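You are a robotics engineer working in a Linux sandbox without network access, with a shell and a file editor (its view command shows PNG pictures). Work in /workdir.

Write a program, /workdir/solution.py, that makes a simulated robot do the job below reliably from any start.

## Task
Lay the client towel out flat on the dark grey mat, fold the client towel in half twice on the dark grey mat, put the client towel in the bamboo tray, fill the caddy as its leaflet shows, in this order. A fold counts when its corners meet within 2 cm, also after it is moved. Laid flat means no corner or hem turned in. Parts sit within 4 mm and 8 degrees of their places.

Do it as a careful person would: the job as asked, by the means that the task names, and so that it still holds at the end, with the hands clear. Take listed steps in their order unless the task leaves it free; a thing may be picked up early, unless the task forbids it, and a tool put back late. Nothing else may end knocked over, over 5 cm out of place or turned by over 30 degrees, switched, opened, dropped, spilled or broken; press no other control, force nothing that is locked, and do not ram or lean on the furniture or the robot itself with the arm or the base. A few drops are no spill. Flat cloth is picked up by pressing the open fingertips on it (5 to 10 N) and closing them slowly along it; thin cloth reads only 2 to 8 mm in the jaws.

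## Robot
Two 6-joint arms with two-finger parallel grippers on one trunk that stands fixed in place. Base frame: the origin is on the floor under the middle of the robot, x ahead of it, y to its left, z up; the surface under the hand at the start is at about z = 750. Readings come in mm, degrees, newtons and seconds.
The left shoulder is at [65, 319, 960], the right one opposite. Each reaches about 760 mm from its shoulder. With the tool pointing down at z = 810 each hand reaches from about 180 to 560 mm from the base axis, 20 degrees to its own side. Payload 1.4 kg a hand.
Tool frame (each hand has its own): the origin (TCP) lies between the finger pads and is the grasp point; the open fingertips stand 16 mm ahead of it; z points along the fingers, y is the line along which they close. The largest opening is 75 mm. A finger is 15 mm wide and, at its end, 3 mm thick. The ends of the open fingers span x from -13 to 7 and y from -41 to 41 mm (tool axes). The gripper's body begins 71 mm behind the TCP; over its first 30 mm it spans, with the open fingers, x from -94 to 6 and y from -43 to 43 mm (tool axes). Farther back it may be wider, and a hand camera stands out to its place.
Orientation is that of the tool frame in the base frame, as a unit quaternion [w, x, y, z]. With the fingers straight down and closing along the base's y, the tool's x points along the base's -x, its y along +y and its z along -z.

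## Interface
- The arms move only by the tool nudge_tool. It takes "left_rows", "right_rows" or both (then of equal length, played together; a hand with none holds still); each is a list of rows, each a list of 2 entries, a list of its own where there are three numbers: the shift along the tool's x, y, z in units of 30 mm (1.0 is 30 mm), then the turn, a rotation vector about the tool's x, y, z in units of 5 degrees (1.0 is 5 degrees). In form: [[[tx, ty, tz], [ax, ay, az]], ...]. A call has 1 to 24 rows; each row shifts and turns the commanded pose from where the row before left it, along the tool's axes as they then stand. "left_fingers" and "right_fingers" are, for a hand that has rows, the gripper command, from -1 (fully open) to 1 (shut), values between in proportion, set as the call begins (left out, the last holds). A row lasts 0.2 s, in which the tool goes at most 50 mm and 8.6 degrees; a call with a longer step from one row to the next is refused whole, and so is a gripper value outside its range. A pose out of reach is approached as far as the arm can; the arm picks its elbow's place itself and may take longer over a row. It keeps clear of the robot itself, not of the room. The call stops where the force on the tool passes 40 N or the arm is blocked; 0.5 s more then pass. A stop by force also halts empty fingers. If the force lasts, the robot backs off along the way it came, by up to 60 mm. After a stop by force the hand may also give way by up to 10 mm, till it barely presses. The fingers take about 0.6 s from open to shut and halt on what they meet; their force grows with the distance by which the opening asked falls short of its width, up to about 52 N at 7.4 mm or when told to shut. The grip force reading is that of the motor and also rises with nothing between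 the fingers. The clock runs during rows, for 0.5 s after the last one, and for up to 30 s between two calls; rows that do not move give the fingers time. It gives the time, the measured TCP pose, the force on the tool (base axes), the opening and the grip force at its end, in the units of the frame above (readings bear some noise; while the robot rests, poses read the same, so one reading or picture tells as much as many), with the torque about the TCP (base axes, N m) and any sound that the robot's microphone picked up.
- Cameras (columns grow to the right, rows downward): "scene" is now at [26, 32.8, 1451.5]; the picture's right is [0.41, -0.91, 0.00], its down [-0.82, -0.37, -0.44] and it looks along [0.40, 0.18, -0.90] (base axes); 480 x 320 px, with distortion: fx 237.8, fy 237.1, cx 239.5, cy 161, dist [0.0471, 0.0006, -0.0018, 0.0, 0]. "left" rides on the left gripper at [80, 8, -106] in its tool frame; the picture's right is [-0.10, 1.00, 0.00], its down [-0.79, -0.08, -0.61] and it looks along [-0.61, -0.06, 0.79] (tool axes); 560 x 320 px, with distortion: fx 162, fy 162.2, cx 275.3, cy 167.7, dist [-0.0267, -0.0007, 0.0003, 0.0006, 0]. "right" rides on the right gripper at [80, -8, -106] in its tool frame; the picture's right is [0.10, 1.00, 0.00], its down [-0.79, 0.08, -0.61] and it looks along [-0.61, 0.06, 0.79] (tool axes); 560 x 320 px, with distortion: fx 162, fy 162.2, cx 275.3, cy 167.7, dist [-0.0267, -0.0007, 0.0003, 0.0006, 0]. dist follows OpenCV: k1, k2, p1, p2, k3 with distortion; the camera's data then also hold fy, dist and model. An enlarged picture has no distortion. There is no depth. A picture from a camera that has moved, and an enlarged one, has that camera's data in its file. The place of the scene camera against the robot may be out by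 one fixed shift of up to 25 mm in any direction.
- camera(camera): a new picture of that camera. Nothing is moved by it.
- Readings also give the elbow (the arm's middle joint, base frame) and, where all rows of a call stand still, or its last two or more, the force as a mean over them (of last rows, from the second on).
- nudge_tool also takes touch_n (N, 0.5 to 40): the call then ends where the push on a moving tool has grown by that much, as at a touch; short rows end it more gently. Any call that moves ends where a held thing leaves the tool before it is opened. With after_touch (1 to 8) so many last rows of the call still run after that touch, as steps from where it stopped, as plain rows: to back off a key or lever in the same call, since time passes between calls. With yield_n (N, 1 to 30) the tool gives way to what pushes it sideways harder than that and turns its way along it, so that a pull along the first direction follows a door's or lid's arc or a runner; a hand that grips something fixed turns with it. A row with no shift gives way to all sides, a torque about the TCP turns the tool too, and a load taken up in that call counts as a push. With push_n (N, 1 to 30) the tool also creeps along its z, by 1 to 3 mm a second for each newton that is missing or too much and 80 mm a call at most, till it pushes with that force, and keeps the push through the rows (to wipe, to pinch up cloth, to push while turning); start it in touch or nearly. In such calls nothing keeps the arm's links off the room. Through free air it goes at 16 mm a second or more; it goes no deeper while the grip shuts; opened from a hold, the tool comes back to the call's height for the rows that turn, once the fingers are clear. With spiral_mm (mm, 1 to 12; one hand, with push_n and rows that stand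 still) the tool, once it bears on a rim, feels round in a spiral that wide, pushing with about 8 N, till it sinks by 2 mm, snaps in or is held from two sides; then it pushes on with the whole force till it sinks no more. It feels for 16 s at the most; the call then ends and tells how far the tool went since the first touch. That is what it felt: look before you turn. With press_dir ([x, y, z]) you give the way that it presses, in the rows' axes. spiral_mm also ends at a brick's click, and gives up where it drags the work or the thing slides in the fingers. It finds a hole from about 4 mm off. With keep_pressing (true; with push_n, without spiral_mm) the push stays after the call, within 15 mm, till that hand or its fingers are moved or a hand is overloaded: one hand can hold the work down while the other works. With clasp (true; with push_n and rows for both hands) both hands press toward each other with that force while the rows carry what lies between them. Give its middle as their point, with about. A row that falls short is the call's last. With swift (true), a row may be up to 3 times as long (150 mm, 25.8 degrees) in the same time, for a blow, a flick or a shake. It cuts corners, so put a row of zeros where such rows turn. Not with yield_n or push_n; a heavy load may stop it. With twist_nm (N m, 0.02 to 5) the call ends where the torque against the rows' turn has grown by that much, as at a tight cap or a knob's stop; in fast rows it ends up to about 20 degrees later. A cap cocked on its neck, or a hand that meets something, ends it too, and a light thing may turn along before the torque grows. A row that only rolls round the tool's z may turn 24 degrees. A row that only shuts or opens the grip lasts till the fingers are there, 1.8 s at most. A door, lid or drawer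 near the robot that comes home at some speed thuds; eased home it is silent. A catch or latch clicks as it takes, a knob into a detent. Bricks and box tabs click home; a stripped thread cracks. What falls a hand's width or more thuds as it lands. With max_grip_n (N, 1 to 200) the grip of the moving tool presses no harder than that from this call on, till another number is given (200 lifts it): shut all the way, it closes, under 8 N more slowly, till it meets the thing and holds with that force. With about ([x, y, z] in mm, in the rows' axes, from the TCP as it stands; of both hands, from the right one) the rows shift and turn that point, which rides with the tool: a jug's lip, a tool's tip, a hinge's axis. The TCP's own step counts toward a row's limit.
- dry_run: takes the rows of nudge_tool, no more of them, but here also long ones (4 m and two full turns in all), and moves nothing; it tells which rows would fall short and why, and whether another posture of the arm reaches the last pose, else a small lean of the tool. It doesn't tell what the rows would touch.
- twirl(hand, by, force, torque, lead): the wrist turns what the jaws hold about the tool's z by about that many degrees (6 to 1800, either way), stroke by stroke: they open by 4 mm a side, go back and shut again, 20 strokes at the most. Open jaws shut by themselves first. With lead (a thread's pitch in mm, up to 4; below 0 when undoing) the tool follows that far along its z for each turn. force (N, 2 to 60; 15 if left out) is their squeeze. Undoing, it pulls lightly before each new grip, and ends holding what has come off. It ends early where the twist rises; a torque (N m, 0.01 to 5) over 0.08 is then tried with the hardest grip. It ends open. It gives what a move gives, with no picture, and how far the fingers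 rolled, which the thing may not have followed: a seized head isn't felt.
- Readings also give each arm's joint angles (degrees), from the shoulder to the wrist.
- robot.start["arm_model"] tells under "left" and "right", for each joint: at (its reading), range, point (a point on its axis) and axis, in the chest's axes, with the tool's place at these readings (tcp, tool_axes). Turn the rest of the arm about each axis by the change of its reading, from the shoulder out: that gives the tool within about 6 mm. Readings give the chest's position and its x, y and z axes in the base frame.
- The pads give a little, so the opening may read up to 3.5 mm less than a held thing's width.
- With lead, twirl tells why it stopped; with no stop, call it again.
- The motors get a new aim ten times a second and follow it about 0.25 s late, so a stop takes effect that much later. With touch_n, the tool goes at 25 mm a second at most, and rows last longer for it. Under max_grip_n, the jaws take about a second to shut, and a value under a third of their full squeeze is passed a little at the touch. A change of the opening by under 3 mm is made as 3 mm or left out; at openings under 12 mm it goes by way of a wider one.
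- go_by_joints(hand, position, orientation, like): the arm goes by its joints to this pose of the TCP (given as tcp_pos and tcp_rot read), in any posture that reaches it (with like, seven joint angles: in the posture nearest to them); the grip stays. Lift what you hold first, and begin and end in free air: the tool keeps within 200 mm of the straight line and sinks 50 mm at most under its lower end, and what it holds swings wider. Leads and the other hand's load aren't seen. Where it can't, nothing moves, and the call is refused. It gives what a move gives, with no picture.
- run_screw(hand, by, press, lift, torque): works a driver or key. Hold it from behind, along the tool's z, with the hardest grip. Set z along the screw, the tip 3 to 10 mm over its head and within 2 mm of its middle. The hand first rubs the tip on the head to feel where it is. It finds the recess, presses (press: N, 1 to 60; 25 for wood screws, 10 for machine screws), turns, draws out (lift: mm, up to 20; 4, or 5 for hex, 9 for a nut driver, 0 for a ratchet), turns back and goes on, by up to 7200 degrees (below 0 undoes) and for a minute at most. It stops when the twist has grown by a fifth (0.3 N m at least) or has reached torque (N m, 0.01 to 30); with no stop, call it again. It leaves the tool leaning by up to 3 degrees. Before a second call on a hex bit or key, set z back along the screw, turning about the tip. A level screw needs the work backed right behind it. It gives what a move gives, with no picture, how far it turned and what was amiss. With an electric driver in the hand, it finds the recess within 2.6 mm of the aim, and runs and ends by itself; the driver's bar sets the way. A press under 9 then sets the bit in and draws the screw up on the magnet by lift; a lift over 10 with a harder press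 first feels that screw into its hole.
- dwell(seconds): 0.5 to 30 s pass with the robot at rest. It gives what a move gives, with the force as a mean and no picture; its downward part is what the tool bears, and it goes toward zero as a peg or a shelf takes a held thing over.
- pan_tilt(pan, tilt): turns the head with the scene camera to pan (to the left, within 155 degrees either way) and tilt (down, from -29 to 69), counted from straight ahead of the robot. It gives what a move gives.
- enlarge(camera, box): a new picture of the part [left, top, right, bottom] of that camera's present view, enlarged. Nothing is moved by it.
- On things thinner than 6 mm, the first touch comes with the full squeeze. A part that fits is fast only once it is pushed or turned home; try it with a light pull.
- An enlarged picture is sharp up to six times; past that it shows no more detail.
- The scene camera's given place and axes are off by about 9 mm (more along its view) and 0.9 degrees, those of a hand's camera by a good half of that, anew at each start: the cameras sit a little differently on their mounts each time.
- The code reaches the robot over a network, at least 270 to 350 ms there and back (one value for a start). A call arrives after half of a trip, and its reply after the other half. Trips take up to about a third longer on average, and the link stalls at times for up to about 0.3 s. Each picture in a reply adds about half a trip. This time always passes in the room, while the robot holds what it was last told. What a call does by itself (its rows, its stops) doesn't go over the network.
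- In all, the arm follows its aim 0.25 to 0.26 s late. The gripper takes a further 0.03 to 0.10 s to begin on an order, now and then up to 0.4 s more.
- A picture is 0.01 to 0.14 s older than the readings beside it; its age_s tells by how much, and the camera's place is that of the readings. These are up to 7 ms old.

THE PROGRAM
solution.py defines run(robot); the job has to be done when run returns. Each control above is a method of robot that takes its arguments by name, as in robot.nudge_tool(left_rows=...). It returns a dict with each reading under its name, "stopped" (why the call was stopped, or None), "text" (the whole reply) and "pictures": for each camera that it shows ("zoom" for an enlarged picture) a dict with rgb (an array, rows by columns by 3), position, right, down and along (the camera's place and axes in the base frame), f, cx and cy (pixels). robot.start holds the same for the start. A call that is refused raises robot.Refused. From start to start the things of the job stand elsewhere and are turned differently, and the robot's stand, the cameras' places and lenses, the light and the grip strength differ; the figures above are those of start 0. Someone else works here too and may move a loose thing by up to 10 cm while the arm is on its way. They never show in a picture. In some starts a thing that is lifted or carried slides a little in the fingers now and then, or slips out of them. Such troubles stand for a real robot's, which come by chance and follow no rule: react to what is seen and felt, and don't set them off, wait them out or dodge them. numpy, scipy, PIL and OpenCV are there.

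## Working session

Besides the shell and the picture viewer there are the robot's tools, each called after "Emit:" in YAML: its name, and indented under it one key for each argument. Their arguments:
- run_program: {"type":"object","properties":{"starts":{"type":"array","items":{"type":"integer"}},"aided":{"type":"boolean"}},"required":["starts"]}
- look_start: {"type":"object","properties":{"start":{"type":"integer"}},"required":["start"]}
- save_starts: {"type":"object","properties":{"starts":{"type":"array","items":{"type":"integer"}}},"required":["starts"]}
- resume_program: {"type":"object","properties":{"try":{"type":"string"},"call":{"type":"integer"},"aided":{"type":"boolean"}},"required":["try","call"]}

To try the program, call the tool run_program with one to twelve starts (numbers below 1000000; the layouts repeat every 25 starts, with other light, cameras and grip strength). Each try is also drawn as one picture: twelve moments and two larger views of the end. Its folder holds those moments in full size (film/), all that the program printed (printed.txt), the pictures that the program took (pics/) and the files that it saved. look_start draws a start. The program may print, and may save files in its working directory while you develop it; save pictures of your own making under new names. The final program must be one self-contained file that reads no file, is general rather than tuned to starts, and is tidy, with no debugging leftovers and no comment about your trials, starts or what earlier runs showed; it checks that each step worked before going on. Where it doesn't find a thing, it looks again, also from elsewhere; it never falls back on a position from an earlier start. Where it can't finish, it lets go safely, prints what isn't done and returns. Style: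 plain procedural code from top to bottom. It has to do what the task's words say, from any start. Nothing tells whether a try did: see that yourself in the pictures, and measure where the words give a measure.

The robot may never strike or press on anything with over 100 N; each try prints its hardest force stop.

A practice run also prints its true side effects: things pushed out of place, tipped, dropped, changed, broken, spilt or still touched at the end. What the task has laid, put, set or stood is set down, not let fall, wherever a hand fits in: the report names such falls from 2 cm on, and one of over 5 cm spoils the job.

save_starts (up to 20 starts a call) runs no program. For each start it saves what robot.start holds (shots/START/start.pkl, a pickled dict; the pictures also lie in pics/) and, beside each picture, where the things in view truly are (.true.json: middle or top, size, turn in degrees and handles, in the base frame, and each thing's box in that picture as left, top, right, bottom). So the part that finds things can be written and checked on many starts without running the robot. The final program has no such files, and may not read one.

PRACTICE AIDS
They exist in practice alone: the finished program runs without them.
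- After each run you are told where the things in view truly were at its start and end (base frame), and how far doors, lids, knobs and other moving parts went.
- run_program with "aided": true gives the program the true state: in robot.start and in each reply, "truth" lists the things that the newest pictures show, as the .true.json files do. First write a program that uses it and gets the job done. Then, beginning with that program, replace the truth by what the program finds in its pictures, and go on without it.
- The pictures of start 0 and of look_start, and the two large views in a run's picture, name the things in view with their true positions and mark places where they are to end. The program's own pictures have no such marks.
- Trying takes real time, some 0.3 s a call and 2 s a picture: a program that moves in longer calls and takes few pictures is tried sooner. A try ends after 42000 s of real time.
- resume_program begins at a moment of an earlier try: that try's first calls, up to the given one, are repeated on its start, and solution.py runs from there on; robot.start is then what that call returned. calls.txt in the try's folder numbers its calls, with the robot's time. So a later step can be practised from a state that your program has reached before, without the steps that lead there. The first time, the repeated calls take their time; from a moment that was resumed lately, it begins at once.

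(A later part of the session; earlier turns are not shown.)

Emit:
run_program:
  starts: [230,232,237,238,239,240,241,242,243,244,245,246]
  aided: false

```text
start 230: the program ran to its end; ended at 3331 s after 1590 calls; force stops 0; side effects: none; picture: runs/097_start230/film.png
truly, at the start (base frame, mm): client towel middle [281.0, 161.0, 780.0], its own corners [[181.0, 144.0, 753.0], [311.0, 174.0, 753.0], [417.0, 168.0, 753.0], [174.0, 161.0, 792.0]], 18% lying open; dark grey mat top [380.0, 250.0, 750.0], turned -90.0 degrees; bamboo tray top [340.0, -19.0, 754.0], turned -80.0 degrees; manicure caddy middle [464.0, 684.0, 770.0], turned 7.0 degrees; base coat bottle middle [264.0, 700.0, 797.0], turned -6.0 degrees; cherry polish bottle middle [479.0, 529.0, 797.0], turned -80.0 degrees; top coat bottle middle [207.0, 574.0, 797.0], turned -41.0 degrees; nail prep bottle middle [428.0, 533.0, 797.0], turned -52.0 degrees; small oil bottle middle [353.0, 568.0, 797.0], turned -30.0 degrees; hand cream tube middle [200.0, 675.0, 800.0], turned 124.0 degrees; nail dusting brush middle [263.0, 515.0, 796.0], turned -93.0 degrees; bamboo tray middle [340.0, -19.0, 760.0], turned -80.0 degrees; caddy board middle [338.0, 603.0, 754.0], turned -94.0 degrees
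truly, at the end (base frame, mm): client towel middle [365.0, 2.0, 767.0], its own corners [[450.0, 81.0, 772.0], [449.0, 77.0, 757.0], [447.0, 87.0, 762.0], [433.0, 84.0, 768.0]], 26% lying open; dark grey mat top [380.0, 250.0, 750.0], turned -90.0 degrees; bamboo tray top [338.0, -21.0, 754.0], turned -79.0 degrees; manicure caddy middle [465.0, 684.0, 770.0], turned 7.0 degrees; base coat bottle middle [392.0, 700.0, 803.0], turned -16.0 degrees; cherry polish bottle middle [438.0, 705.0, 803.0], turned -79.0 degrees; top coat bottle middle [483.0, 712.0, 803.0], turned -151.0 degrees; nail prep bottle middle [531.0, 717.0, 803.0], turned -13.0 degrees; small oil bottle middle [419.0, 655.0, 803.0], turned -49.0 degrees; hand cream tube middle [469.0, 662.0, 806.0], turned 94.0 degrees; nail dusting brush middle [517.0, 667.0, 802.0], turned -153.0 degrees; caddy board middle [338.0, 603.0, 754.0], turned -94.0 degrees; bamboo tray middle [338.0, -21.0, 760.0], turned -79.0 degrees
Trouble: the towel's top layer could not be pinched
The job is done.

start 232: the program ran to its end; ended at 2248 s after 1134 calls; force stops 0; side effects: none; picture: runs/097_start232/film.png
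truly, at the start (base frame, mm): client towel middle [303.0, 175.0, 779.0], its own corners [[186.0, 153.0, 753.0], [329.0, 190.0, 753.0], [443.0, 201.0, 753.0], [196.0, 166.0, 789.0]], 19% lying open; dark grey mat top [380.0, 250.0, 750.0], turned -90.0 degrees; bamboo tray top [349.0, -90.0, 754.0], turned -85.0 degrees; manicure caddy middle [488.0, 588.0, 770.0], turned -97.0 degrees; base coat bottle middle [385.0, 559.0, 797.0], turned 157.0 degrees; cherry polish bottle middle [313.0, 498.0, 797.0], turned 143.0 degrees; top coat bottle middle [311.0, 659.0, 797.0], turned -167.0 degrees; nail prep bottle middle [299.0, 568.0, 797.0], turned 167.0 degrees; small oil bottle middle [228.0, 609.0, 797.0], turned -3.0 degrees; hand cream tube middle [379.0, 512.0, 800.0], turned 168.0 degrees; nail dusting brush middle [385.0, 728.0, 765.0], turned -1.0 degrees; bamboo tray middle [349.0, -90.0, 760.0], turned -85.0 degrees; caddy board middle [383.0, 586.0, 754.0], turned -96.0 degrees
truly, at the end (base frame, mm): client towel middle [369.0, -78.0, 766.0], its own corners [[446.0, 6.0, 776.0], [454.0, -5.0, 757.0], [453.0, 4.0, 760.0], [457.0, 9.0, 767.0]], 27% lying open; dark grey mat top [380.0, 250.0, 750.0], turned -90.0 degrees; bamboo tray top [347.0, -89.0, 754.0], turned -84.0 degrees; manicure caddy middle [488.0, 589.0, 770.0], turned -97.0 degrees; base coat bottle middle [521.0, 654.0, 803.0], turned -9.0 degrees; cherry polish bottle middle [515.0, 609.0, 803.0], turned 133.0 degrees; top coat bottle middle [510.0, 562.0, 803.0], turned -167.0 degrees; nail prep bottle middle [503.0, 518.0, 803.0], turned 176.0 degrees; small oil bottle middle [470.0, 642.0, 803.0], turned 7.0 degrees; hand cream tube middle [465.0, 592.0, 806.0], turned 8.0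 degrees; nail dusting brush middle [457.0, 541.0, 802.0], turned 42.0 degrees; bamboo tray middle [347.0, -89.0, 760.0], turned -84.0 degrees; caddy board middle [383.0, 586.0, 754.0], turned -96.0 degrees
Trouble: something is in the left hand's way
Trouble: a move was stopped: stopped in row 5 (left hand): the held thing left the tool; the commanded pose is now the measured one
Trouble: the gripper's body would meet the table
Trouble: a move was stopped: stopped in row 3 (left hand): the held thing left the tool; the commanded pose is now the measured one
The job is done.

start 237: the program ran to its end; ended at 3011 s after 1479 calls; force stops 0; side effects: none; picture: runs/097_start237/film.png
truly, at the start (base frame, mm): client towel middle [362.0, 184.0, 778.0], its own corners [[267.0, 137.0, 753.0], [385.0, 210.0, 753.0], [495.0, 238.0, 753.0], [261.0, 160.0, 783.0]], 18% lying open; dark grey mat top [380.0, 250.0, 750.0], turned -90.0 degrees; bamboo tray top [372.0, -99.0, 754.0], turned -91.0 degrees; manicure caddy middle [467.0, 580.0, 770.0], turned -93.0 degrees; base coat bottle middle [236.0, 630.0, 797.0], turned -107.0 degrees; cherry polish bottle middle [374.0, 545.0, 797.0], turned 40.0 degrees; top coat bottle middle [338.0, 752.0, 764.0], turned -3.0 degrees; nail prep bottle middle [325.0, 620.0, 797.0], turned 134.0 degrees; small oil bottle middle [235.0, 497.0, 797.0], turned 18.0 degrees; hand cream tube middle [229.0, 578.0, 800.0], turned 125.0 degrees; nail dusting brush middle [295.0, 536.0, 796.0], turned -101.0 degrees; bamboo tray middle [372.0, -99.0, 760.0], turned -91.0 degrees; caddy board middle [367.0, 585.0, 754.0], turned -93.0 degrees
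truly, at the end (base frame, mm): client towel middle [405.0, -88.0, 766.0], its own corners [[501.0, -22.0, 758.0], [496.0, -24.0, 779.0], [503.0, -23.0, 770.0], [501.0, -15.0, 764.0]], 27% lying open; dark grey mat top [380.0, 250.0, 750.0], turned -90.0 degrees; bamboo tray top [377.0, -96.0, 754.0], turned -90.0 degrees; manicure caddy middle [467.0, 580.0, 770.0], turned -93.0 degrees; base coat bottle middle [495.0, 647.0, 803.0], turned -148.0 degrees; cherry polish bottle middle [493.0, 601.0, 803.0], turned 61.0 degrees; top coat bottle middle [490.0, 556.0, 803.0], turned -26.0 degrees; nail prep bottle middle [487.0, 510.0, 803.0], turned 143.0 degrees; small oil bottle middle [446.0, 632.0, 803.0], turned -2.0 degrees; hand cream tube middle [442.0, 581.0, 806.0], turned 129.0 degrees; nail dusting brush middle [441.0, 530.0, 802.0], turned -141.0 degrees; bamboo tray middle [377.0, -96.0, 760.0], turned -90.0 degrees; caddy board middle [367.0, 585.0, 754.0], turned -93.0 degrees
Trouble: the towel's corners are 16 mm apart
Trouble: the left arm cannot reach that far
Trouble: the left hand has no room at the towel
Trouble: the left hand has no room at the towel
The job is done.

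start 238: the program ran to its end; ended at 3726 s after 1825 calls; force stops 0; side effects: none; picture: runs/097_start238/film.png
truly, at the start (base frame, mm): client towel middle [329.0, 176.0, 779.0], its own corners [[227.0, 159.0, 753.0], [357.0, 186.0, 753.0], [467.0, 171.0, 753.0], [226.0, 172.0, 792.0]], 18% lying open; dark grey mat top [380.0, 250.0, 750.0], turned -90.0 degrees; bamboo tray top [365.0, -53.0, 754.0], turned -79.0 degrees; manicure caddy middle [439.0, 519.0, 770.0], turned -1.0 degrees; base coat bottle middle [339.0, 772.0, 789.0], turned -161.0 degrees; cherry polish bottle middle [208.0, 588.0, 797.0], turned -90.0 degrees; top coat bottle middle [410.0, 627.0, 797.0], turned -39.0 degrees; nail prep bottle middle [556.0, 616.0, 780.0], turned -20.0 degrees; small oil bottle middle [280.0, 756.0, 764.0], turned -1.0 degrees; hand cream tube middle [281.0, 438.0, 763.0], turned -174.0 degrees; nail dusting brush middle [319.0, 635.0, 796.0], turned 147.0 degrees; bamboo tray middle [365.0, -53.0, 760.0], turned -79.0 degrees; caddy board middle [355.0, 600.0, 754.0], turned -90.0 degrees
truly, at the end (base frame, mm): client towel middle [389.0, -32.0, 766.0], its own corners [[459.0, 56.0, 774.0], [468.0, 52.0, 757.0], [467.0, 58.0, 763.0], [469.0, 61.0, 768.0]], 27% lying open; dark grey mat top [380.0, 250.0, 750.0], turned -90.0 degrees; bamboo tray top [366.0, -51.0, 754.0], turned -78.0 degrees; manicure caddy middle [439.0, 519.0, 770.0], turned -1.0 degrees; base coat bottle middle [370.0, 544.0, 803.0], turned 178.0 degrees; cherry polish bottle middle [416.0, 542.0, 803.0], turned -119.0 degrees; top coat bottle middle [462.0, 543.0, 803.0], turned -48.0 degrees; nail prep bottle middle [509.0, 541.0, 803.0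], turned -57.0 degrees; small oil bottle middle [388.0, 495.0, 803.0], turned 166.0 degrees; hand cream tube middle [439.0, 495.0, 806.0], turned -65.0 degrees; nail dusting brush middle [488.0, 494.0, 802.0], turned 128.0 degrees; bamboo tray middle [366.0, -51.0, 760.0], turned -78.0 degrees; caddy board middle [355.0, 600.0, 754.0], turned -90.0 degrees
Trouble: the right hand has no room at the towel
Trouble: the right hand has no room at the towel
Trouble: the towel's top layer could not be pinched
Trouble: the towel's top layer could not be pinched
Trouble: the towel's corners are 41 mm apart
Trouble: the gripper's body would meet the table
The job is done.

start 239: the program ran to its end; ended at 2540 s after 1267 calls; force stops 0; side effects: none; picture: runs/097_start239/film.png
truly, at the start (base frame, mm): client towel middle [292.0, 234.0, 778.0], its own corners [[223.0, 158.0, 753.0], [306.0, 264.0, 753.0], [402.0, 325.0, 753.0], [206.0, 173.0, 775.0]], 18% lying open; dark grey mat top [380.0, 300.0, 750.0], turned -90.0 degrees; bamboo tray top [384.0, -39.0, 754.0], turned -118.0 degrees; manicure caddy middle [455.0, 650.0, 770.0], turned -90.0 degrees; base coat bottle middle [224.0, 488.0, 764.0], turned 0.0 degrees; cherry polish bottle middle [287.0, 572.0, 797.0], turned 179.0 degrees; top coat bottle middle [225.0, 688.0, 797.0], turned 82.0 degrees; nail prep bottle middle [347.0, 562.0, 797.0], turned -108.0 degrees; small oil bottle middle [363.0, 645.0, 797.0], turned 28.0 degrees; hand cream tube middle [220.0, 637.0, 800.0], turned -129.0 degrees; nail dusting brush middle [290.0, 625.0, 796.0], turned -48.0 degrees; bamboo tray middle [384.0, -39.0, 760.0], turned -118.0 degrees; caddy board middle [355.0, 650.0,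 754.0], turned -90.0 degrees
truly, at the end (base frame, mm): client towel middle [416.0, -45.0, 767.0], its own corners [[532.0, -27.0, 760.0], [535.0, -33.0, 767.0], [527.0, -24.0, 775.0], [529.0, -45.0, 757.0]], 26% lying open; dark grey mat top [380.0, 300.0, 750.0], turned -90.0 degrees; bamboo tray top [387.0, -41.0, 754.0], turned -117.0 degrees; manicure caddy middle [455.0, 650.0, 770.0], turned -90.0 degrees; base coat bottle middle [480.0, 718.0, 803.0], turned 131.0 degrees; cherry polish bottle middle [479.0, 672.0, 803.0], turned 171.0 degrees; top coat bottle middle [480.0, 626.0, 803.0], turned 62.0 degrees; nail prep bottle middle [479.0, 582.0, 803.0], turned -88.0 degrees; small oil bottle middle [431.0, 700.0, 803.0], turned 58.0 degrees; hand cream tube middle [432.0, 650.0, 806.0], turned -130.0 degrees; nail dusting brush middle [432.0, 599.0, 802.0], turned -78.0 degrees; bamboo tray middle [387.0, -41.0, 760.0], turned -117.0 degrees; caddy board middle [355.0, 650.0, 754.0], turned -90.0 degrees
Trouble: a move was stopped: stopped in row 1 (right hand): the held thing left the tool; the commanded pose is now the measured one
The job is done.

start 240: the program ran to its end; ended at 1671 s after 858 calls; force stops 0; side effects: none; picture: runs/097_start240/film.png
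truly, at the start (base frame, mm): client towel middle [313.0, 223.0, 778.0], its own corners [[240.0, 147.0, 753.0], [326.0, 251.0, 753.0], [430.0, 317.0, 753.0], [229.0, 158.0, 783.0]], 19% lying open; dark grey mat top [380.0, 250.0, 750.0], turned -90.0 degrees; bamboo tray top [392.0, -67.0, 754.0], turned -117.0 degrees; manicure caddy middle [459.0, 583.0, 770.0], turned -81.0 degrees; base coat bottle middle [212.0, 706.0, 797.0], turned -126.0 degrees; cherry polish bottle middle [353.0, 546.0, 797.0], turned -92.0 degrees; top coat bottle middle [297.0, 691.0, 797.0], turned 91.0 degrees; nail prep bottle middle [357.0, 678.0, 797.0], turned -92.0 degrees; small oil bottle middle [204.0, 549.0, 797.0], turned 54.0 degrees; hand cream tube middle [293.0, 624.0, 800.0], turned -178.0 degrees; nail dusting brush middle [355.0, 612.0, 796.0], turned -92.0 degrees; bamboo tray middle [392.0, -67.0, 760.0], turned -117.0 degrees; caddy board middle [365.0, 611.0, 754.0], turned -92.0 degrees
truly, at the end (base frame, mm): client towel middle [421.0, -58.0, 766.0], its own corners [[539.0, -35.0, 773.0], [526.0, -40.0, 757.0], [530.0, -33.0, 761.0], [546.0, -37.0, 763.0]], 27% lying open; dark grey mat top [380.0, 250.0, 750.0], turned -90.0 degrees; bamboo tray top [394.0, -67.0, 754.0], turned -116.0 degrees; manicure caddy middle [459.0, 584.0, 770.0], turned -81.0 degrees; base coat bottle middle [471.0, 655.0, 803.0], turned -156.0 degrees; cherry polish bottle middle [479.0, 610.0, 803.0], turned -61.0 degrees; top coat bottle middle [485.0, 565.0, 803.0], turned 101.0 degrees; nail prep bottle middle [493.0, 520.0, 803.0], turned -61.0 degrees; small oil bottle middle [427.0, 629.0, 803.0], turned 64.0 degrees; hand cream tube middle [435.0, 580.0, 806.0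], turned -168.0 degrees; nail dusting brush middle [442.0, 530.0, 802.0], turned -101.0 degrees; bamboo tray middle [394.0, -67.0, 760.0], turned -116.0 degrees; caddy board middle [365.0, 611.0, 754.0], turned -92.0 degrees
Trouble: the towel's top layer could not be pinched
The job is done.

start 241: the program ran to its end; ended at 2577 s after 1214 calls; force stops 0; side effects: none; picture: runs/097_start241/film.png
truly, at the start (base frame, mm): client towel middle [380.0, 159.0, 779.0], its own corners [[286.0, 103.0, 753.0], [385.0, 152.0, 753.0], [509.0, 235.0, 753.0], [283.0, 111.0, 766.0]], 19% lying open; dark grey mat top [380.0, 250.0, 750.0], turned -90.0 degrees; bamboo tray top [371.0, -17.0, 754.0], turned -76.0 degrees; manicure caddy middle [473.0, 507.0, 770.0], turned 89.0 degrees; base coat bottle middle [194.0, 558.0, 797.0], turned 87.0 degrees; cherry polish bottle middle [388.0, 601.0, 797.0], turned 92.0 degrees; top coat bottle middle [355.0, 540.0, 797.0], turned 99.0 degrees; nail prep bottle middle [423.0, 745.0, 764.0], turned -3.0 degrees; small oil bottle middle [296.0, 759.0, 764.0], turned 176.0 degrees; hand cream tube middle [224.0, 611.0, 800.0], turned -25.0 degrees; nail dusting brush middle [278.0, 500.0, 796.0], turned -116.0 degrees; bamboo tray middle [371.0, -17.0, 760.0], turned -76.0 degrees; caddy board middle [355.0, 594.0, 754.0], turned -94.0 degrees
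truly, at the end (base frame, mm): client towel middle [388.0, 2.0, 767.0], its own corners [[460.0, 98.0, 771.0], [448.0, 103.0, 763.0], [460.0, 96.0, 758.0], [454.0, 91.0, 776.0]], 26% lying open; dark grey mat top [380.0, 250.0, 750.0], turned -90.0 degrees; bamboo tray top [371.0, -18.0, 754.0], turned -75.0 degrees; manicure caddy middle [475.0, 509.0, 770.0], turned 91.0 degrees; base coat bottle middle [451.0, 439.0, 803.0], turned 68.0 degrees; cherry polish bottle middle [451.0, 486.0, 803.0], turned 112.0 degrees; top coat bottle middle [450.0, 531.0, 803.0], turned 118.0 degrees; nail prep bottle middle [449.0, 578.0, 803.0], turned 128.0 degrees; small oil bottle middle [499.0, 459.0, 803.0], turned -69.0 degrees; hand cream tube middle [498.0, 509.0, 806.0], turned -26.0 degrees; nail dusting brush middle [498.0, 558.0, 802.0], turned -165.0 degrees; caddy board middle [355.0, 594.0, 754.0], turned -94.0 degrees; bamboo tray middle [371.0, -18.0, 760.0], turned -75.0 degrees
Trouble: a move was stopped: stopped in row 5 (left hand): the held thing left the tool; the commanded pose is now the measured one
Trouble: a move was stopped: stopped in row 5 (left hand): the held thing left the tool; the commanded pose is now the measured one
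The job is done.

start 242: the program ran to its end; ended at 2283 s after 1107 calls; force stops 0; side effects: none; picture: runs/097_start242/film.png
truly, at the start (base frame, mm): client towel middle [327.0, 131.0, 778.0], its own corners [[224.0, 110.0, 753.0], [354.0, 141.0, 753.0], [470.0, 123.0, 753.0], [219.0, 128.0, 789.0]], 19% lying open; dark grey mat top [380.0, 250.0, 750.0], turned -90.0 degrees; bamboo tray top [374.0, -67.0, 754.0], turned -67.0 degrees; manicure caddy middle [428.0, 552.0, 770.0], turned 90.0 degrees; base coat bottle middle [334.0, 585.0, 797.0], turned 132.0 degrees; cherry polish bottle middle [570.0, 556.0, 764.0], turned -89.0 degrees; top coat bottle middle [578.0, 636.0, 764.0], turned -93.0 degrees; nail prep bottle middle [200.0, 621.0, 797.0], turned -100.0 degrees; small oil bottle middle [336.0, 515.0, 797.0], turned -139.0 degrees; hand cream tube middle [316.0, 767.0, 763.0], turned -5.0 degrees; nail dusting brush middle [332.0, 683.0, 796.0], turned -88.0 degrees; bamboo tray middle [374.0, -67.0, 760.0], turned -67.0 degrees; caddy board middle [355.0, 600.0, 754.0], turned -90.0 degrees
truly, at the end (base frame, mm): client towel middle [385.0, -49.0, 766.0], its own corners [[442.0, 56.0, 769.0], [438.0, 59.0, 764.0], [441.0, 51.0, 757.0], [438.0, 49.0, 778.0]], 26% lying open; dark grey mat top [380.0, 250.0, 750.0], turned -90.0 degrees; bamboo tray top [373.0, -66.0, 754.0], turned -64.0 degrees; manicure caddy middle [428.0, 552.0, 770.0], turned 90.0 degrees; base coat bottle middle [404.0, 484.0, 803.0], turned 123.0 degrees; cherry polish bottle middle [404.0, 528.0, 803.0], turned 77.0 degrees; top coat bottle middle [404.0, 574.0, 803.0], turned -23.0 degrees; nail prep bottle middle [403.0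, 621.0, 803.0], turned -101.0 degrees; small oil bottle middle [452.0, 502.0, 803.0], turned -158.0 degrees; hand cream tube middle [452.0, 552.0, 806.0], turned -58.0 degrees; nail dusting brush middle [452.0, 601.0, 802.0], turned -118.0 degrees; bamboo tray middle [373.0, -66.0, 760.0], turned -64.0 degrees; caddy board middle [355.0, 600.0, 754.0], turned -90.0 degrees
Trouble: something is in the left hand's way
Trouble: the left arm cannot reach that far
Trouble: the left arm cannot reach that far
Trouble: the left arm cannot reach that far
The job is done.

start 243: the program ran to its end; ended at 1776 s after 953 calls; force stops 0; side effects: none; picture: runs/097_start243/film.png
truly, at the start (base frame, mm): client towel middle [289.0, 141.0, 777.0], its own corners [[200.0, 86.0, 753.0], [307.0, 163.0, 753.0], [435.0, 183.0, 753.0], [191.0, 101.0, 775.0]], 18% lying open; dark grey mat top [380.0, 250.0, 750.0], turned -90.0 degrees; bamboo tray top [360.0, -52.0, 754.0], turned -104.0 degrees; manicure caddy middle [474.0, 600.0, 770.0], turned 123.0 degrees; base coat bottle middle [301.0, 656.0, 797.0], turned -130.0 degrees; cherry polish bottle middle [210.0, 536.0, 797.0], turned -76.0 degrees; top coat bottle middle [302.0, 765.0, 764.0], turned -3.0 degrees; nail prep bottle middle [334.0, 555.0, 797.0], turned -60.0 degrees; small oil bottle middle [240.0, 612.0, 797.0], turned 113.0 degrees; hand cream tube middle [284.0, 444.0, 763.0], turned 172.0 degrees; nail dusting brush middle [266.0, 558.0, 796.0], turned 9.0 degrees; bamboo tray middle [360.0, -52.0, 760.0], turned -104.0 degrees; caddy board middle [355.0, 600.0, 754.0], turned -90.0 degrees
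truly, at the end (base frame, mm): client towel middle [376.0, -52.0, 767.0], its own corners [[484.0, -8.0, 775.0], [478.0, -14.0, 757.0], [479.0, -5.0, 762.0], [490.0, -5.0, 768.0]], 27% lying open; dark grey mat top [380.0, 250.0, 750.0], turned -90.0 degrees; bamboo tray top [362.0, -51.0, 754.0], turned -104.0 degrees; manicure caddy middle [474.0, 600.0, 770.0], turned 123.0 degrees; base coat bottle middle [492.0, 529.0, 803.0], turned -160.0 degrees; cherry polish bottle middle [466.0, 567.0, 803.0], turned -136.0 degrees; top coat bottle middle [442.0, 607.0, 803.0], turned 73.0 degrees; nail prep bottle middle [417.0, 645.0, 803.0], turned 12.0 degrees; small oil bottle middle [522.0, 571.0, 803.0], turned 83.0 degrees; hand cream tube middle [495.0, 613.0, 806.0], turned 159.0 degrees; nail dusting brush middle [467.0, 655.0, 802.0], turned -11.0 degrees; caddy board middle [355.0, 600.0, 754.0], turned -90.0 degrees; bamboo tray middle [362.0, -51.0, 760.0], turned -104.0 degrees
Trouble: the towel's top layer could not be pinched
The job is done.

start 244: the program ran to its end; ended at 2755 s after 1370 calls; force stops 0; side effects: none; picture: runs/097_start244/film.png
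truly, at the start (base frame, mm): client towel middle [301.0, 191.0, 779.0], its own corners [[218.0, 129.0, 753.0], [320.0, 217.0, 753.0], [421.0, 263.0, 753.0], [203.0, 151.0, 786.0]], 18% lying open; dark grey mat top [380.0, 250.0, 750.0], turned -90.0 degrees; bamboo tray top [317.0, -33.0, 754.0], turned -87.0 degrees; manicure caddy middle [462.0, 565.0, 770.0], turned -92.0 degrees; base coat bottle middle [235.0, 579.0, 797.0], turned 126.0 degrees; cherry polish bottle middle [332.0, 500.0, 797.0], turned 130.0 degrees; top coat bottle middle [463.0, 762.0, 764.0], turned -179.0 degrees; nail prep bottle middle [321.0, 690.0, 797.0], turned 47.0 degrees; small oil bottle middle [210.0, 632.0, 797.0], turned -153.0 degrees; hand cream tube middle [360.0, 575.0, 800.0], turned 8.0 degrees; nail dusting brush middle [220.0, 511.0, 796.0], turned -141.0 degrees; bamboo tray middle [317.0, -33.0, 760.0], turned -87.0 degrees; caddy board middle [366.0, 600.0, 754.0], turned -88.0 degrees
truly, at the end (base frame, mm): client towel middle [342.0, -8.0, 767.0], its own corners [[429.0, 71.0, 775.0], [425.0, 64.0, 757.0], [424.0, 72.0, 761.0], [436.0, 73.0, 767.0]], 26% lying open; dark grey mat top [380.0, 250.0, 750.0], turned -90.0 degrees; bamboo tray top [317.0, -32.0, 754.0], turned -86.0 degrees; manicure caddy middle [462.0, 565.0, 770.0], turned -92.0 degrees; base coat bottle middle [488.0, 634.0, 803.0], turned 96.0 degrees; cherry polish bottle middle [486.0, 587.0, 803.0], turned 149.0 degrees; top coat bottle middle [487.0, 540.0, 803.0], turned -167.0 degrees; nail prep bottle middle [485.0, 495.0, 803.0], turned 47.0 degrees; small oil bottle middle [439.0, 616.0, 803.0], turned -164.0 degrees; hand cream tube middle [437.0, 566.0, 806.0], turned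 18.0 degrees; nail dusting brush middle [436.0, 515.0, 802.0], turned 140.0 degrees; caddy board middle [366.0, 600.0, 754.0], turned -88.0 degrees; bamboo tray middle [317.0, -32.0, 760.0], turned -86.0 degrees
Trouble: the towel's corners are 25 mm apart
Trouble: the towel's corners are 73 mm apart
The job is done.

start 245: the program ran to its end; ended at 1364 s after 741 calls; force stops 0; side effects: none; picture: runs/097_start245/film.png
truly, at the start (base frame, mm): client towel middle [380.0, 177.0, 778.0], its own corners [[292.0, 121.0, 753.0], [401.0, 203.0, 753.0], [511.0, 242.0, 753.0], [286.0, 131.0, 779.0]], 19% lying open; dark grey mat top [380.0, 250.0, 750.0], turned -90.0 degrees; bamboo tray top [347.0, -139.0, 754.0], turned -96.0 degrees; manicure caddy middle [477.0, 604.0, 770.0], turned -96.0 degrees; base coat bottle middle [240.0, 645.0, 797.0], turned -85.0 degrees; cherry polish bottle middle [379.0, 538.0, 797.0], turned 89.0 degrees; top coat bottle middle [379.0, 666.0, 797.0], turned 25.0 degrees; nail prep bottle middle [328.0, 703.0, 797.0], turned 94.0 degrees; small oil bottle middle [265.0, 553.0, 797.0], turned 9.0 degrees; hand cream tube middle [255.0, 696.0, 800.0], turned 39.0 degrees; nail dusting brush middle [311.0, 605.0, 796.0], turned 144.0 degrees; bamboo tray middle [347.0, -139.0, 760.0], turned -96.0 degrees; caddy board middle [377.0, 614.0, 754.0], turned -96.0 degrees
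truly, at the end (base frame, mm): client towel middle [380.0, -123.0, 767.0], its own corners [[477.0, -62.0, 776.0], [478.0, -67.0, 757.0], [478.0, -56.0, 762.0], [478.0, -58.0, 768.0]], 25% lying open; dark grey mat top [380.0, 250.0, 750.0], turned -90.0 degrees; bamboo tray top [345.0, -139.0, 754.0], turned -94.0 degrees; manicure caddy middle [477.0, 604.0, 770.0], turned -96.0 degrees; base coat bottle middle [508.0, 669.0, 803.0], turned -105.0 degrees; cherry polish bottle middle [504.0, 624.0, 803.0], turned 98.0 degrees; top coat bottle middle [499.0, 578.0, 803.0], turned 36.0 degrees; nail prep bottle middle [495.0, 533.0, 803.0], turned 95.0 degrees; small oil bottle middle [458.0, 657.0, 803.0], turned 27.0 degrees; hand cream tube middle [453.0, 606.0, 806.0], turned 30.0 degrees; nail dusting brush middle [447.0, 556.0, 802.0], turned 104.0 degrees; bamboo tray middle [345.0, -139.0, 760.0], turned -94.0 degrees; caddy board middle [377.0, 614.0, 754.0], turned -96.0 degrees
Trouble: the caddy is not where it was
The job is done.

start 246: the program ran to its end; ended at 1809 s after 930 calls; force stops 0; side effects: none; picture: runs/097_start246/film.png
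truly, at the start (base frame, mm): client towel middle [329.0, 136.0, 778.0], its own corners [[228.0, 109.0, 753.0], [348.0, 151.0, 753.0], [470.0, 159.0, 753.0], [217.0, 133.0, 787.0]], 17% lying open; dark grey mat top [380.0, 250.0, 750.0], turned -90.0 degrees; bamboo tray top [370.0, -60.0, 754.0], turned -108.0 degrees; manicure caddy middle [507.0, 594.0, 770.0], turned -96.0 degrees; base coat bottle middle [310.0, 764.0, 764.0], turned -177.0 degrees; cherry polish bottle middle [363.0, 667.0, 797.0], turned 65.0 degrees; top coat bottle middle [311.0, 587.0, 797.0], turned 29.0 degrees; nail prep bottle middle [259.0, 508.0, 797.0], turned 95.0 degrees; small oil bottle middle [211.0, 507.0, 797.0], turned 24.0 degrees; hand cream tube middle [233.0, 656.0, 800.0], turned 45.0 degrees; nail dusting brush middle [199.0, 572.0, 796.0], turned -110.0 degrees; bamboo tray middle [370.0, -60.0, 760.0], turned -108.0 degrees; caddy board middle [355.0, 600.0, 754.0], turned -90.0 degrees
truly, at the end (base frame, mm): client towel middle [403.0, -47.0, 766.0], its own corners [[518.0, -9.0, 770.0], [514.0, -5.0, 764.0], [514.0, -5.0, 757.0], [508.0, -13.0, 775.0]], 26% lying open; dark grey mat top [380.0, 250.0, 750.0], turned -90.0 degrees; bamboo tray top [377.0, -61.0, 754.0], turned -107.0 degrees; manicure caddy middle [507.0, 594.0, 770.0], turned -96.0 degrees; base coat bottle middle [538.0, 661.0, 803.0], turned 37.0 degrees; cherry polish bottle middle [533.0, 614.0, 803.0], turned 66.0 degrees; top coat bottle middle [529.0, 569.0, 803.0], turned 29.0 degrees; nail prep bottle middle [523.0, 523.0, 803.0], turned 135.0 degrees; small oil bottle middle [489.0, 646.0, 803.0], turned -15.0 degrees; hand cream tube middle [483.0, 596.0, 806.0], turned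 45.0 degrees; nail dusting brush middle [477.0, 546.0, 802.0], turned -159.0 degrees; bamboo tray middle [377.0, -61.0, 760.0], turned -107.0 degrees; caddy board middle [355.0, 600.0, 754.0], turned -90.0 degrees
The job is done.
```

```bash
cd /workdir; ls runs/097_start239 | head -20; ls runs/097_start239/pics | wc -l; head -c 600 runs/097_start239/printed.txt; cat dev/s1.py; cat dev/hooks.py
```

```text
calls.txt
film
film.png
pics
printed.txt
solution.py
558
Trouble: a move was stopped: stopped in row 1 (right hand): the held thing left the tool; the commanded pose is now the measured one
The job is done.
import glob,re,sys,numpy as np
np.set_printoptions(precision=0,suppress=True,linewidth=200)
def lay(t):
    a=[np.array(x.split(),float) for x in re.findall(r'\[([-\d. ]+)\]',t)]
    return a
F=lambda v:'%4d%4d'%tuple(v[:2])
for f in sorted(sum((glob.glob('runs/%s_*/log.txt'%r) for r in sys.argv[1:]),[])):
    o='';mid=[];last=None;st=0
    for l in open(f):
        t=l.split('s ',1)[-1].strip()
        if t.startswith('MIDDLE '): mid.append(float(t.split()[2])-float(t.split()[3]))
        if t.startswith('GAPS fold1'):
            if o: print(o)
            a=lay(t); o='%s mid %s f1 L%4d R%4d'%(f[14:17],F(mid[::-1]) if mid else '',a[1][0],a[2][0]); mid=[]; st=1
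        if t.startswith('GAPS fold2'):
            a=lay(t); last=a
            if st==1: o+=' | f2 3:%s 4:%s'%(F(a[3]+a[2]),F(a[3])); st=2
        if t.startswith('scoop'): o+=' | h%4.1f w%5.1f'%(float(t.split()[-3]),float(t.split()[-1])); st=3
        if t.startswith('GAPS right') and st==3:
            a=lay(t); o+=' d3:%s d4:%s'%(F(a[3]+a[2]-last[3]-last[2]),F(a[3]-last[3])); st=4
        if t.startswith('GAPS home'):
            a=lay(t)
    if o: print(o)

# ================================================================ dev hooks
import pickle, time, os, traceback
np.set_printoptions(precision=1, suppress=True, linewidth=200, legacy='1.25')
DEV = dict(calls=0, truth={}, t0=time.time())
def note(*a):
    a = [round(float(x), 2) if isinstance(x, (float, np.floating)) else x for x in a]
    with open('log.txt', 'a') as f: print('%d|%.0fs' % (DEV['calls'], S['reply']['time']), *a, file=f)
    if a and isinstance(a[0], str) and a[0] == 'TROUBLE':
        DEV['troubles'] = DEV.get('troubles', 0) + 1
        if DEV['troubles'] > DEV.get('limit', 5): raise RuntimeError('too many troubles')
def record(control, arguments, reply):
    DEV['calls'] += 1
    if S['reply']['time'] > DEV.get('stop', 1e9): raise RuntimeError('time is up')
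    for t in reply.get('truth') or []: DEV['truth'][t['name']] = t
    extra = [l for l in reply['text'].split('\n') if l and not l.startswith(('time', 'left', 'right', 'chest', 'head', 'stopped', 'stops so', 'scene', 'zoom', 'picture'))]
    if control not in ('camera', 'enlarge') and extra: note('TEXT', control, str(extra)[:300])
    if 'out of reach' in reply['text']: note('SHORT', [l[:250] for l in reply['text'].split('\n') if 'out of reach' in l])
    if reply.get('stopped') and 'as much as was asked' not in reply['stopped']: note('STOP', reply['stopped'][:200])
def keep(view):
    os.makedirs('v', exist_ok=True)
    view['id'] = DEV['calls']
    pickle.dump(dict(view={k: v for k, v in view.items() if k not in ('image', 'bare')}, truth=DEV['truth'], S=small_state()), open('v/%d.pkl' % DEV['calls'], 'wb'))
def small_state():
    s = {k: v for k, v in S.items() if k not in ('robot', 'error_fit')}
    s['reply'] = {k: v for k, v in S['reply'].items() if k != 'pictures'}
    return s
def checkpoint(name):
    act('dwell', seconds=0.5)
    pickle.dump((small_state(), S['error_fit'], DEV), open('cp_%s.pkl' % name, 'wb')); note('CHECKPOINT', name, 'wall', int(time.time() - DEV['t0']))
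def restore(robot, name):
    import glob
    best = None
    for f in glob.glob('/workdir/runs/*/cp_%s.pkl' % name):
        s, fit, d = pickle.load(open(f, 'rb'))
        e = sum(np.abs(np.subtract(s['reply'][k], robot.start[k])).sum() for k in ('left_tcp_pos', 'right_tcp_pos', 'time'))
        if best is None or e < best[0]: best = e, s, fit, d, f
    S.update(best[1], robot=robot, error_fit=best[2], reply=robot.start); DEV.update(best[3], t0=time.time()); note('restored', best[4], best[0])
    if 'stand' not in S: S["stand"] = np.mean([expected_error(hand, tool_pose([280, 200 * side, 800], 0))[0][0] for hand, side in SIDE.items()])
def true_frame():
    return flat_pose(S['mat'], 0) @ np.linalg.inv(flat_pose(DEV['truth']['dark grey mat']['top'][:2] + [0], 0))
def true_corners():
    return apply(true_frame(), DEV['truth']['client towel']['own_corners'])
def tw(tag):
    if 'client towel' in DEV['truth']:
        C = true_corners()
        note('TOWEL', tag, C.round().astype(int).tolist(), 'open', DEV['truth']['client towel']['lies_open'], 'top', DEV['truth']['client towel']['top_z'], 'sides', length((C - np.roll(C, -1, 0))[:, :2]).round())
def save(tag, view, pts=None):
    m = np.ascontiguousarray(view['rgb'][..., ::-1])
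    if pts is not None:
        for k, u in enumerate(project(view, at_height(np.reshape(pts, (-1, np.shape(pts)[-1])), 753) if np.shape(pts)[-1] == 2 else np.reshape(pts, (-1, 3)))):
            cv2.circle(m, (int(u[0]), int(u[1])), 2, (0, 0, 255))
    cv2.imwrite('s_%03d_%s.png' % (DEV['calls'], tag), m)
TN = {'base coat': 'base coat bottle', 'cherry polish': 'cherry polish bottle', 'top coat': 'top coat bottle', 'nail prep': 'nail prep bottle', 'brush': 'nail dusting brush', 'hand cream': 'hand cream tube', 'oil': 'small oil bottle'}
def tp(tag, name, T, score=0):
    m = apply(T, UP * height_of(name) / 2); t = DEV['truth'].get(TN[name])
    note(tag, name, score, m, 'tilt %.1f yaw %.0f' % (np.degrees(np.arccos(min(1, T[2, 2]))), heading(T[:3, 2])), *(['| err', m - apply(true_frame(), t['centre']), t['tilt']] if t else []))
def save_part(tag, view, name, T):
    save(tag, view, apply(T, silhouette(name, apply(np.linalg.inv(T), view["pose"][:3, 3]))[0][::8]))
def result(name):
    t = DEV['truth']
    if t:
        act('camera', camera='left'); c = t['manicure caddy']
        note('RESULT', name, np.array(t[TN[name]]['centre']) - apply(flat_pose(c['centre'][:2] + [S['caddy'][2]], 0), at_height(HOLES[PARTS[name][3]], 0)) - UP * height_of(name) / 2, t[TN[name]]['tilt'], c['centre'])
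def true_miss():
    t = DEV['truth']; name = DEV.get('part')
    if not t or not name or S.get('held') is None: return ''
    return '| true %s %s' % (np.array(t[TN[name]]['centre']) - apply(flat_pose(t['manicure caddy']['centre'][:2] + [S['caddy'][2]], HOLE_Z), at_height(HOLES[PARTS[name][3]], 0)) - (hand_pose('left') @ S['held'])[:3, 2] * height_of(name) / 2, t[TN[name]]['tilt'])
def restore_view(robot, run, i):
    d = pickle.load(open('/workdir/runs/%s/v/%d.pkl' % (run, i), 'rb'))
    S.update(dict(placed=set(), held=None, parts={}, heap=None)); S.update(d['S'], robot=robot, error_fit={}); DEV.update(calls=i, truth=d['truth'])
    for h in SIDE:
        if S['sightings'][h]:
            last = S['sightings'][h]; K = np.block([[wa @ error_covariance(a, b) @ wb.T for b, wb, _ in last] for a, wa, _ in last])
            S['error_fit'][h] = np.linalg.inv(K + np.eye(len(K))), np.concatenate([v for _, _, v in last])

def on_plane(view, pixels, z):
    eye, ways = view["pose"][:3, 3], rays(view, pixels) @ view["pose"][:3, :3].T
    return eye + ways * (z - eye[2]) / ways[..., 2:]
```

View /workdir/runs/097_start239/film.png

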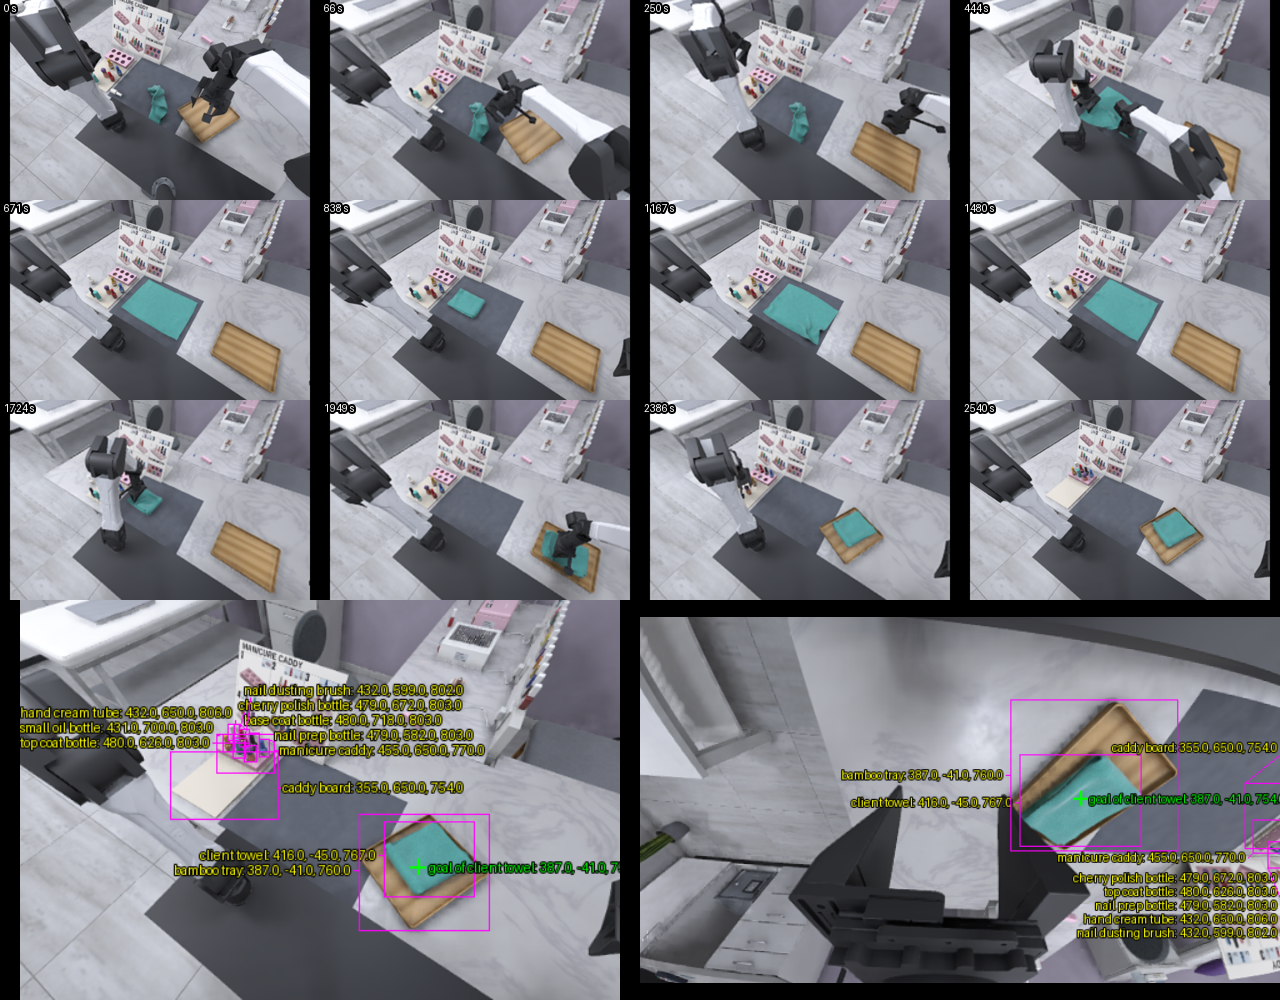

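```bash
cd /workdir && cat > dev/j.py <<'E'
import numpy as np,sys
np.set_printoptions(precision=0,suppress=True,linewidth=200)
for l in sys.stdin:
    v=np.array(l.replace(',',' ').replace('[',' ').replace(']',' ').split(),float)
    s,yaw,C=int(v[0]),v[1],v[2:14].reshape(4,3)
    C=C[np.argsort(C[:,2])]; a=np.radians(yaw); R=np.array([[np.cos(a),-np.sin(a)],[np.sin(a),np.cos(a)]])
    L=(C[:,:2]-C[0,:2])@R
    d=lambda i,j:np.linalg.norm(L[i]-L[j])
    print(s,'2:',L[1],'3:',L[2],'4:',L[3],'z',C[:,2]-C[0,2],'| adj %.1f all %.1f 3D %.1f'%(max(d(0,1),d(1,2),d(2,3),d(0,3)),np.linalg.norm(L[:,None]-L,axis=2).max(),np.linalg.norm(C[:,None]-C,axis=2).max()))
E
cat > dev/f097.txt <<'E'
230 -79 [450.0, 81.0, 772.0], [449.0, 77.0, 757.0], [447.0, 87.0, 762.0], [433.0, 84.0, 768.0]
232 -84 [446.0, 6.0, 776.0], [454.0, -5.0, 757.0], [453.0, 4.0, 760.0], [457.0, 9.0, 767.0]
237 -90 [501.0, -22.0, 758.0], [496.0, -24.0, 779.0], [503.0, -23.0, 770.0], [501.0, -15.0, 764.0]
238 -78 [459.0, 56.0, 774.0], [468.0, 52.0, 757.0], [467.0, 58.0, 763.0], [469.0, 61.0, 768.0]
239 -117 [532.0, -27.0, 760.0], [535.0, -33.0, 767.0], [527.0, -24.0, 775.0], [529.0, -45.0, 757.0]
240 -116 [539.0, -35.0, 773.0], [526.0, -40.0, 757.0], [530.0, -33.0, 761.0], [546.0, -37.0, 763.0]
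241 -75 [460.0, 98.0, 771.0], [448.0, 103.0, 763.0], [460.0, 96.0, 758.0], [454.0, 91.0, 776.0]
242 -64 [442.0, 56.0, 769.0], [438.0, 59.0, 764.0], [441.0, 51.0, 757.0], [438.0, 49.0, 778.0]
243 -104 [484.0, -8.0, 775.0], [478.0, -14.0, 757.0], [479.0, -5.0, 762.0], [490.0, -5.0, 768.0]
244 -86 [429.0, 71.0, 775.0], [425.0, 64.0, 757.0], [424.0, 72.0, 761.0], [436.0, 73.0, 767.0]
245 -94 [477.0, -62.0, 776.0], [478.0, -67.0, 757.0], [478.0, -56.0, 762.0], [478.0, -58.0, 768.0]
246 -107 [518.0, -9.0, 770.0], [514.0, -5.0, 764.0], [514.0, -5.0, 757.0], [508.0, -13.0, 775.0]
E
python3 dev/j.py < dev/f097.txt; python3 dev/s1.py 096 | cut -c1-140; ls runs/097_start239/pics | tail -5; tail -3 runs/097_start239/calls.txt | cut -c1-300
```

```text
230 2: [-10.  -0.] 3: [-10. -14.] 4: [-4.  2.] z [ 0.  5. 11. 15.] | adj 17.3 all 17.5 3D 20.6
232 2: [-9. -0.] 3: [-14.   4.] 4: [-12.  -7.] z [ 0.  3. 10. 19.] | adj 13.6 all 14.3 3D 23.4
237 2: [-7.  0.] 3: [1. 2.] 4: [ 2. -5.] z [ 0.  6. 12. 21.] | adj 8.2 all 10.3 3D 21.7
238 2: [-6.  0.] 3: [-9.  3.] 4: [-6. -8.] z [ 0.  6. 11. 17.] | adj 11.2 all 11.2 3D 19.6
239 2: [-17.  -5.] 3: [-13.  -0.] 4: [-18. -11.] z [ 0.  3. 10. 18.] | adj 21.1 all 21.1 3D 27.7
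240 2: [-8.  1.] 3: [-11.  17.] 4: [-10.   9.] z [ 0.  4.  6. 16.] | adj 16.5 all 20.2 3D 21.2
241 2: [-10. -10.] 3: [-2.  1.] 4: [ 3. -7.] z [ 0.  5. 13. 18.] | adj 13.9 all 13.9 3D 19.6
242 2: [-9.  1.] 3: [-4.  3.] 4: [ 0. -4.] z [ 0.  7. 12. 21.] | adj 8.5 all 10.0 3D 21.3
243 2: [-9. -1.] 3: [-12.   9.] 4: [-7.  4.] z [ 0.  5. 11. 18.] | adj 11.0 all 15.0 3D 19.9
244 2: [-8. -0.] 3: [-8. 12.] 4: [-7.  4.] z [ 0.  4. 10. 18.] | adj 12.0 all 14.2 3D 19.7
245 2: [-11.  -1.] 3: [-9. -1.] 4: [-5. -1.] z [ 0.  5. 11. 19.] | adj 11.0 all 11.0 3D 19.7
246 2: [0. 0.] 3: [3. 5.] 4: [ 9. -3.] z [ 0.  7. 13. 18.] | adj 10.8 all 10.8 3D 20.6
200 mid    1   8 f1 L  -6 R  -1 | f2 3:  -7   5 4:  -7 -10
200 mid    0  -2 f1 L  -9 R -12 | f2 3:  -2   2 4:   8 -23 | h 2.9 w  8.7 d3:   0   3 d4:  -7  -6
201 mid   -5   3 f1 L  -5 R  -6 | f2 3:  -7   8 4:  -5 -11 | h 4.0 w  8.4 d3:  -2  -6 d4:  -6 -11
202 mid   -3  -2 f1 L -10 R -12 | f2 3:  -7   0 4:   5 -26 | h 4.2 w  8.9 d3:   3  -2 d4:  -2 -13
203 mid    1   0 f1 L -15 R  -6 | f2 3:  -6   6 4:  -6 -16 | h 3.7 w  8.4 d3:   5   3 d4:  -5 -13
204 mid    7  -2 f1 L -11 R -10 | f2 3:  -6   0 4:   1 -20
206 mid   -2  -2 f1 L  -5 R  -8 | f2 3:  -9   2 4:  -5 -23 | h 4.4 w  9.4 d3:   2   0 d4:   0  -8
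208 mid    1   0 f1 L -11 R  -5 | f2 3: -11   9 4: -15  -9 | h 4.5 w  9.1 d3:  -2  -4 d4:  -3 -14
209 mid    3   0 f1 L  -9 R  -8 | f2 3: -13  -3 4:  -1 -17 | h 4.4 w 12.1 d3:  -6 -17 d4: -12 -23
209 mid    0  -2 f1 L -10 R  -7 | f2 3: -12   1 4: -13 -17 | h 4.4 w  7.9
210 mid    4   3 f1 L  -8 R -13 | f2 3:   1   6 4:  14 -16 | h 4.7 w  8.8 d3:   0  -1 d4:  -2 -12
211 mid   -2   8 f1 L  -5 R  -7 | f2 3: -14   3 4: -14 -12 | h 4.3 w  8.4 d3: -10 -23 d4: -16 -33
211 mid    0   3 f1 L  -8 R  -9 | f2 3:  -7   0 4:   7 -17 | h 4.3 w  8.6 d3:   1   2 d4:  -9 -13
222 mid    1   0 f1 L  -6 R -11 | f2 3:  -4  -2 4:   2 -30 | h 2.5 w  9.0 d3:   2   2 d4:  -1 -10
224 mid    2   3 f1 L  -4 R -11 | f2 3:  -3   1 4:   9 -14 | h 3.8 w  8.6 d3:  -2 -18 d4:  -6 -23
986_zoom.png
988_right.json
988_right.png
989_zoom.json
989_zoom.png
1265 2538.1 s camera
1266 2538.8 s enlarge
1267 2539.6 s enlarge
```

```bash
cd /workdir && cat dev/g1.py; grep -h "GAPS home" runs/096_*/log.txt | cut -c1-150; python3 dev/s1.py 092 093 094 095 | cut -c1-110 | grep "mid  " | head -40
```

```text
def gaps(tag):
    if not DEV['truth']: return
    act('camera', camera='scene'); C = true_corners()
    if 'order' in DEV:
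        C = C[DEV['order']]  # layers 1..4
        note('GAPS', tag, C[0, :2].round(), (C[1] - C[0])[:2].round(), (C[2] - C[3])[:2].round(), (C[3] - C[0])[:2].round(), 'z', C[:, 2] - 750, 'max', max(length((a - b)[:2]) for a in C for b in C).round())
def hv(tag, *hands):
    for h in hands: save(tag + h, zoom(look(h), fingertips(h), least=260))
def set_order():
    if not DEV['truth']: return
    C = true_corners()[:, :2]
    nr, fr, fl, nl = np.argmax(C @ direction(np.array([-135, -45, 45, 135])), 0); DEV['order'] = [int(i) for i in (fl, nl, nr, fr)]
def start_number():
    import re
    m = re.search(r'start(\d+)', os.getcwd()); return int(m.group(1)) if m else 0
723|1572s GAPS home [549. -45.] [3. 7.] [7. 1.] [-3.  0.] z [ 7. 12. 19. 27.] max 9.0
523|1103s GAPS home [463.  77.] [-1.  6.] [7. 6.] [-6.  3.] z [ 7. 12. 18. 27.] max 9.0
555|1138s GAPS home [446.  71.] [-3.  6.] [2. 2.] [-3.  0.] z [ 7. 13. 19. 27.] max 7.0
960|1968s GAPS home [486. 102.] [-2.  8.] [2. 5.] [-5.  9.] z [ 7. 12. 22. 31.] max 14.0
825|1763s GAPS home [437.  81.] [-5.  4.] [10.  8.] [-8. -1.] z [ 7. 12. 18. 26.] max 13.0
531|1101s GAPS home [465. 114.] [-7.  8.] [-2.  3.] [-3. 17.] z [ 7.  8.  9. 24.] max 21.0
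418|826s GAPS home [541. -18.] [1. 4.] [7. 2.] [-5. -5.] z [ 8. 13. 18. 27.] max 11.0
891|1900s GAPS home [491.  33.] [0. 6.] [6. 6.] [-3.  0.] z [ 7. 12. 20. 27.] max 8.0
460|926s GAPS home [539.  27.] [-3.  5.] [10.  4.] [-10.  -3.] z [ 8. 14. 21. 25.] max 11.0
812|1758s GAPS home [542. -24.] [2. 3.] [0. 5.] [-9.  4.] z [ 7. 15. 19. 25.] max 13.0
```

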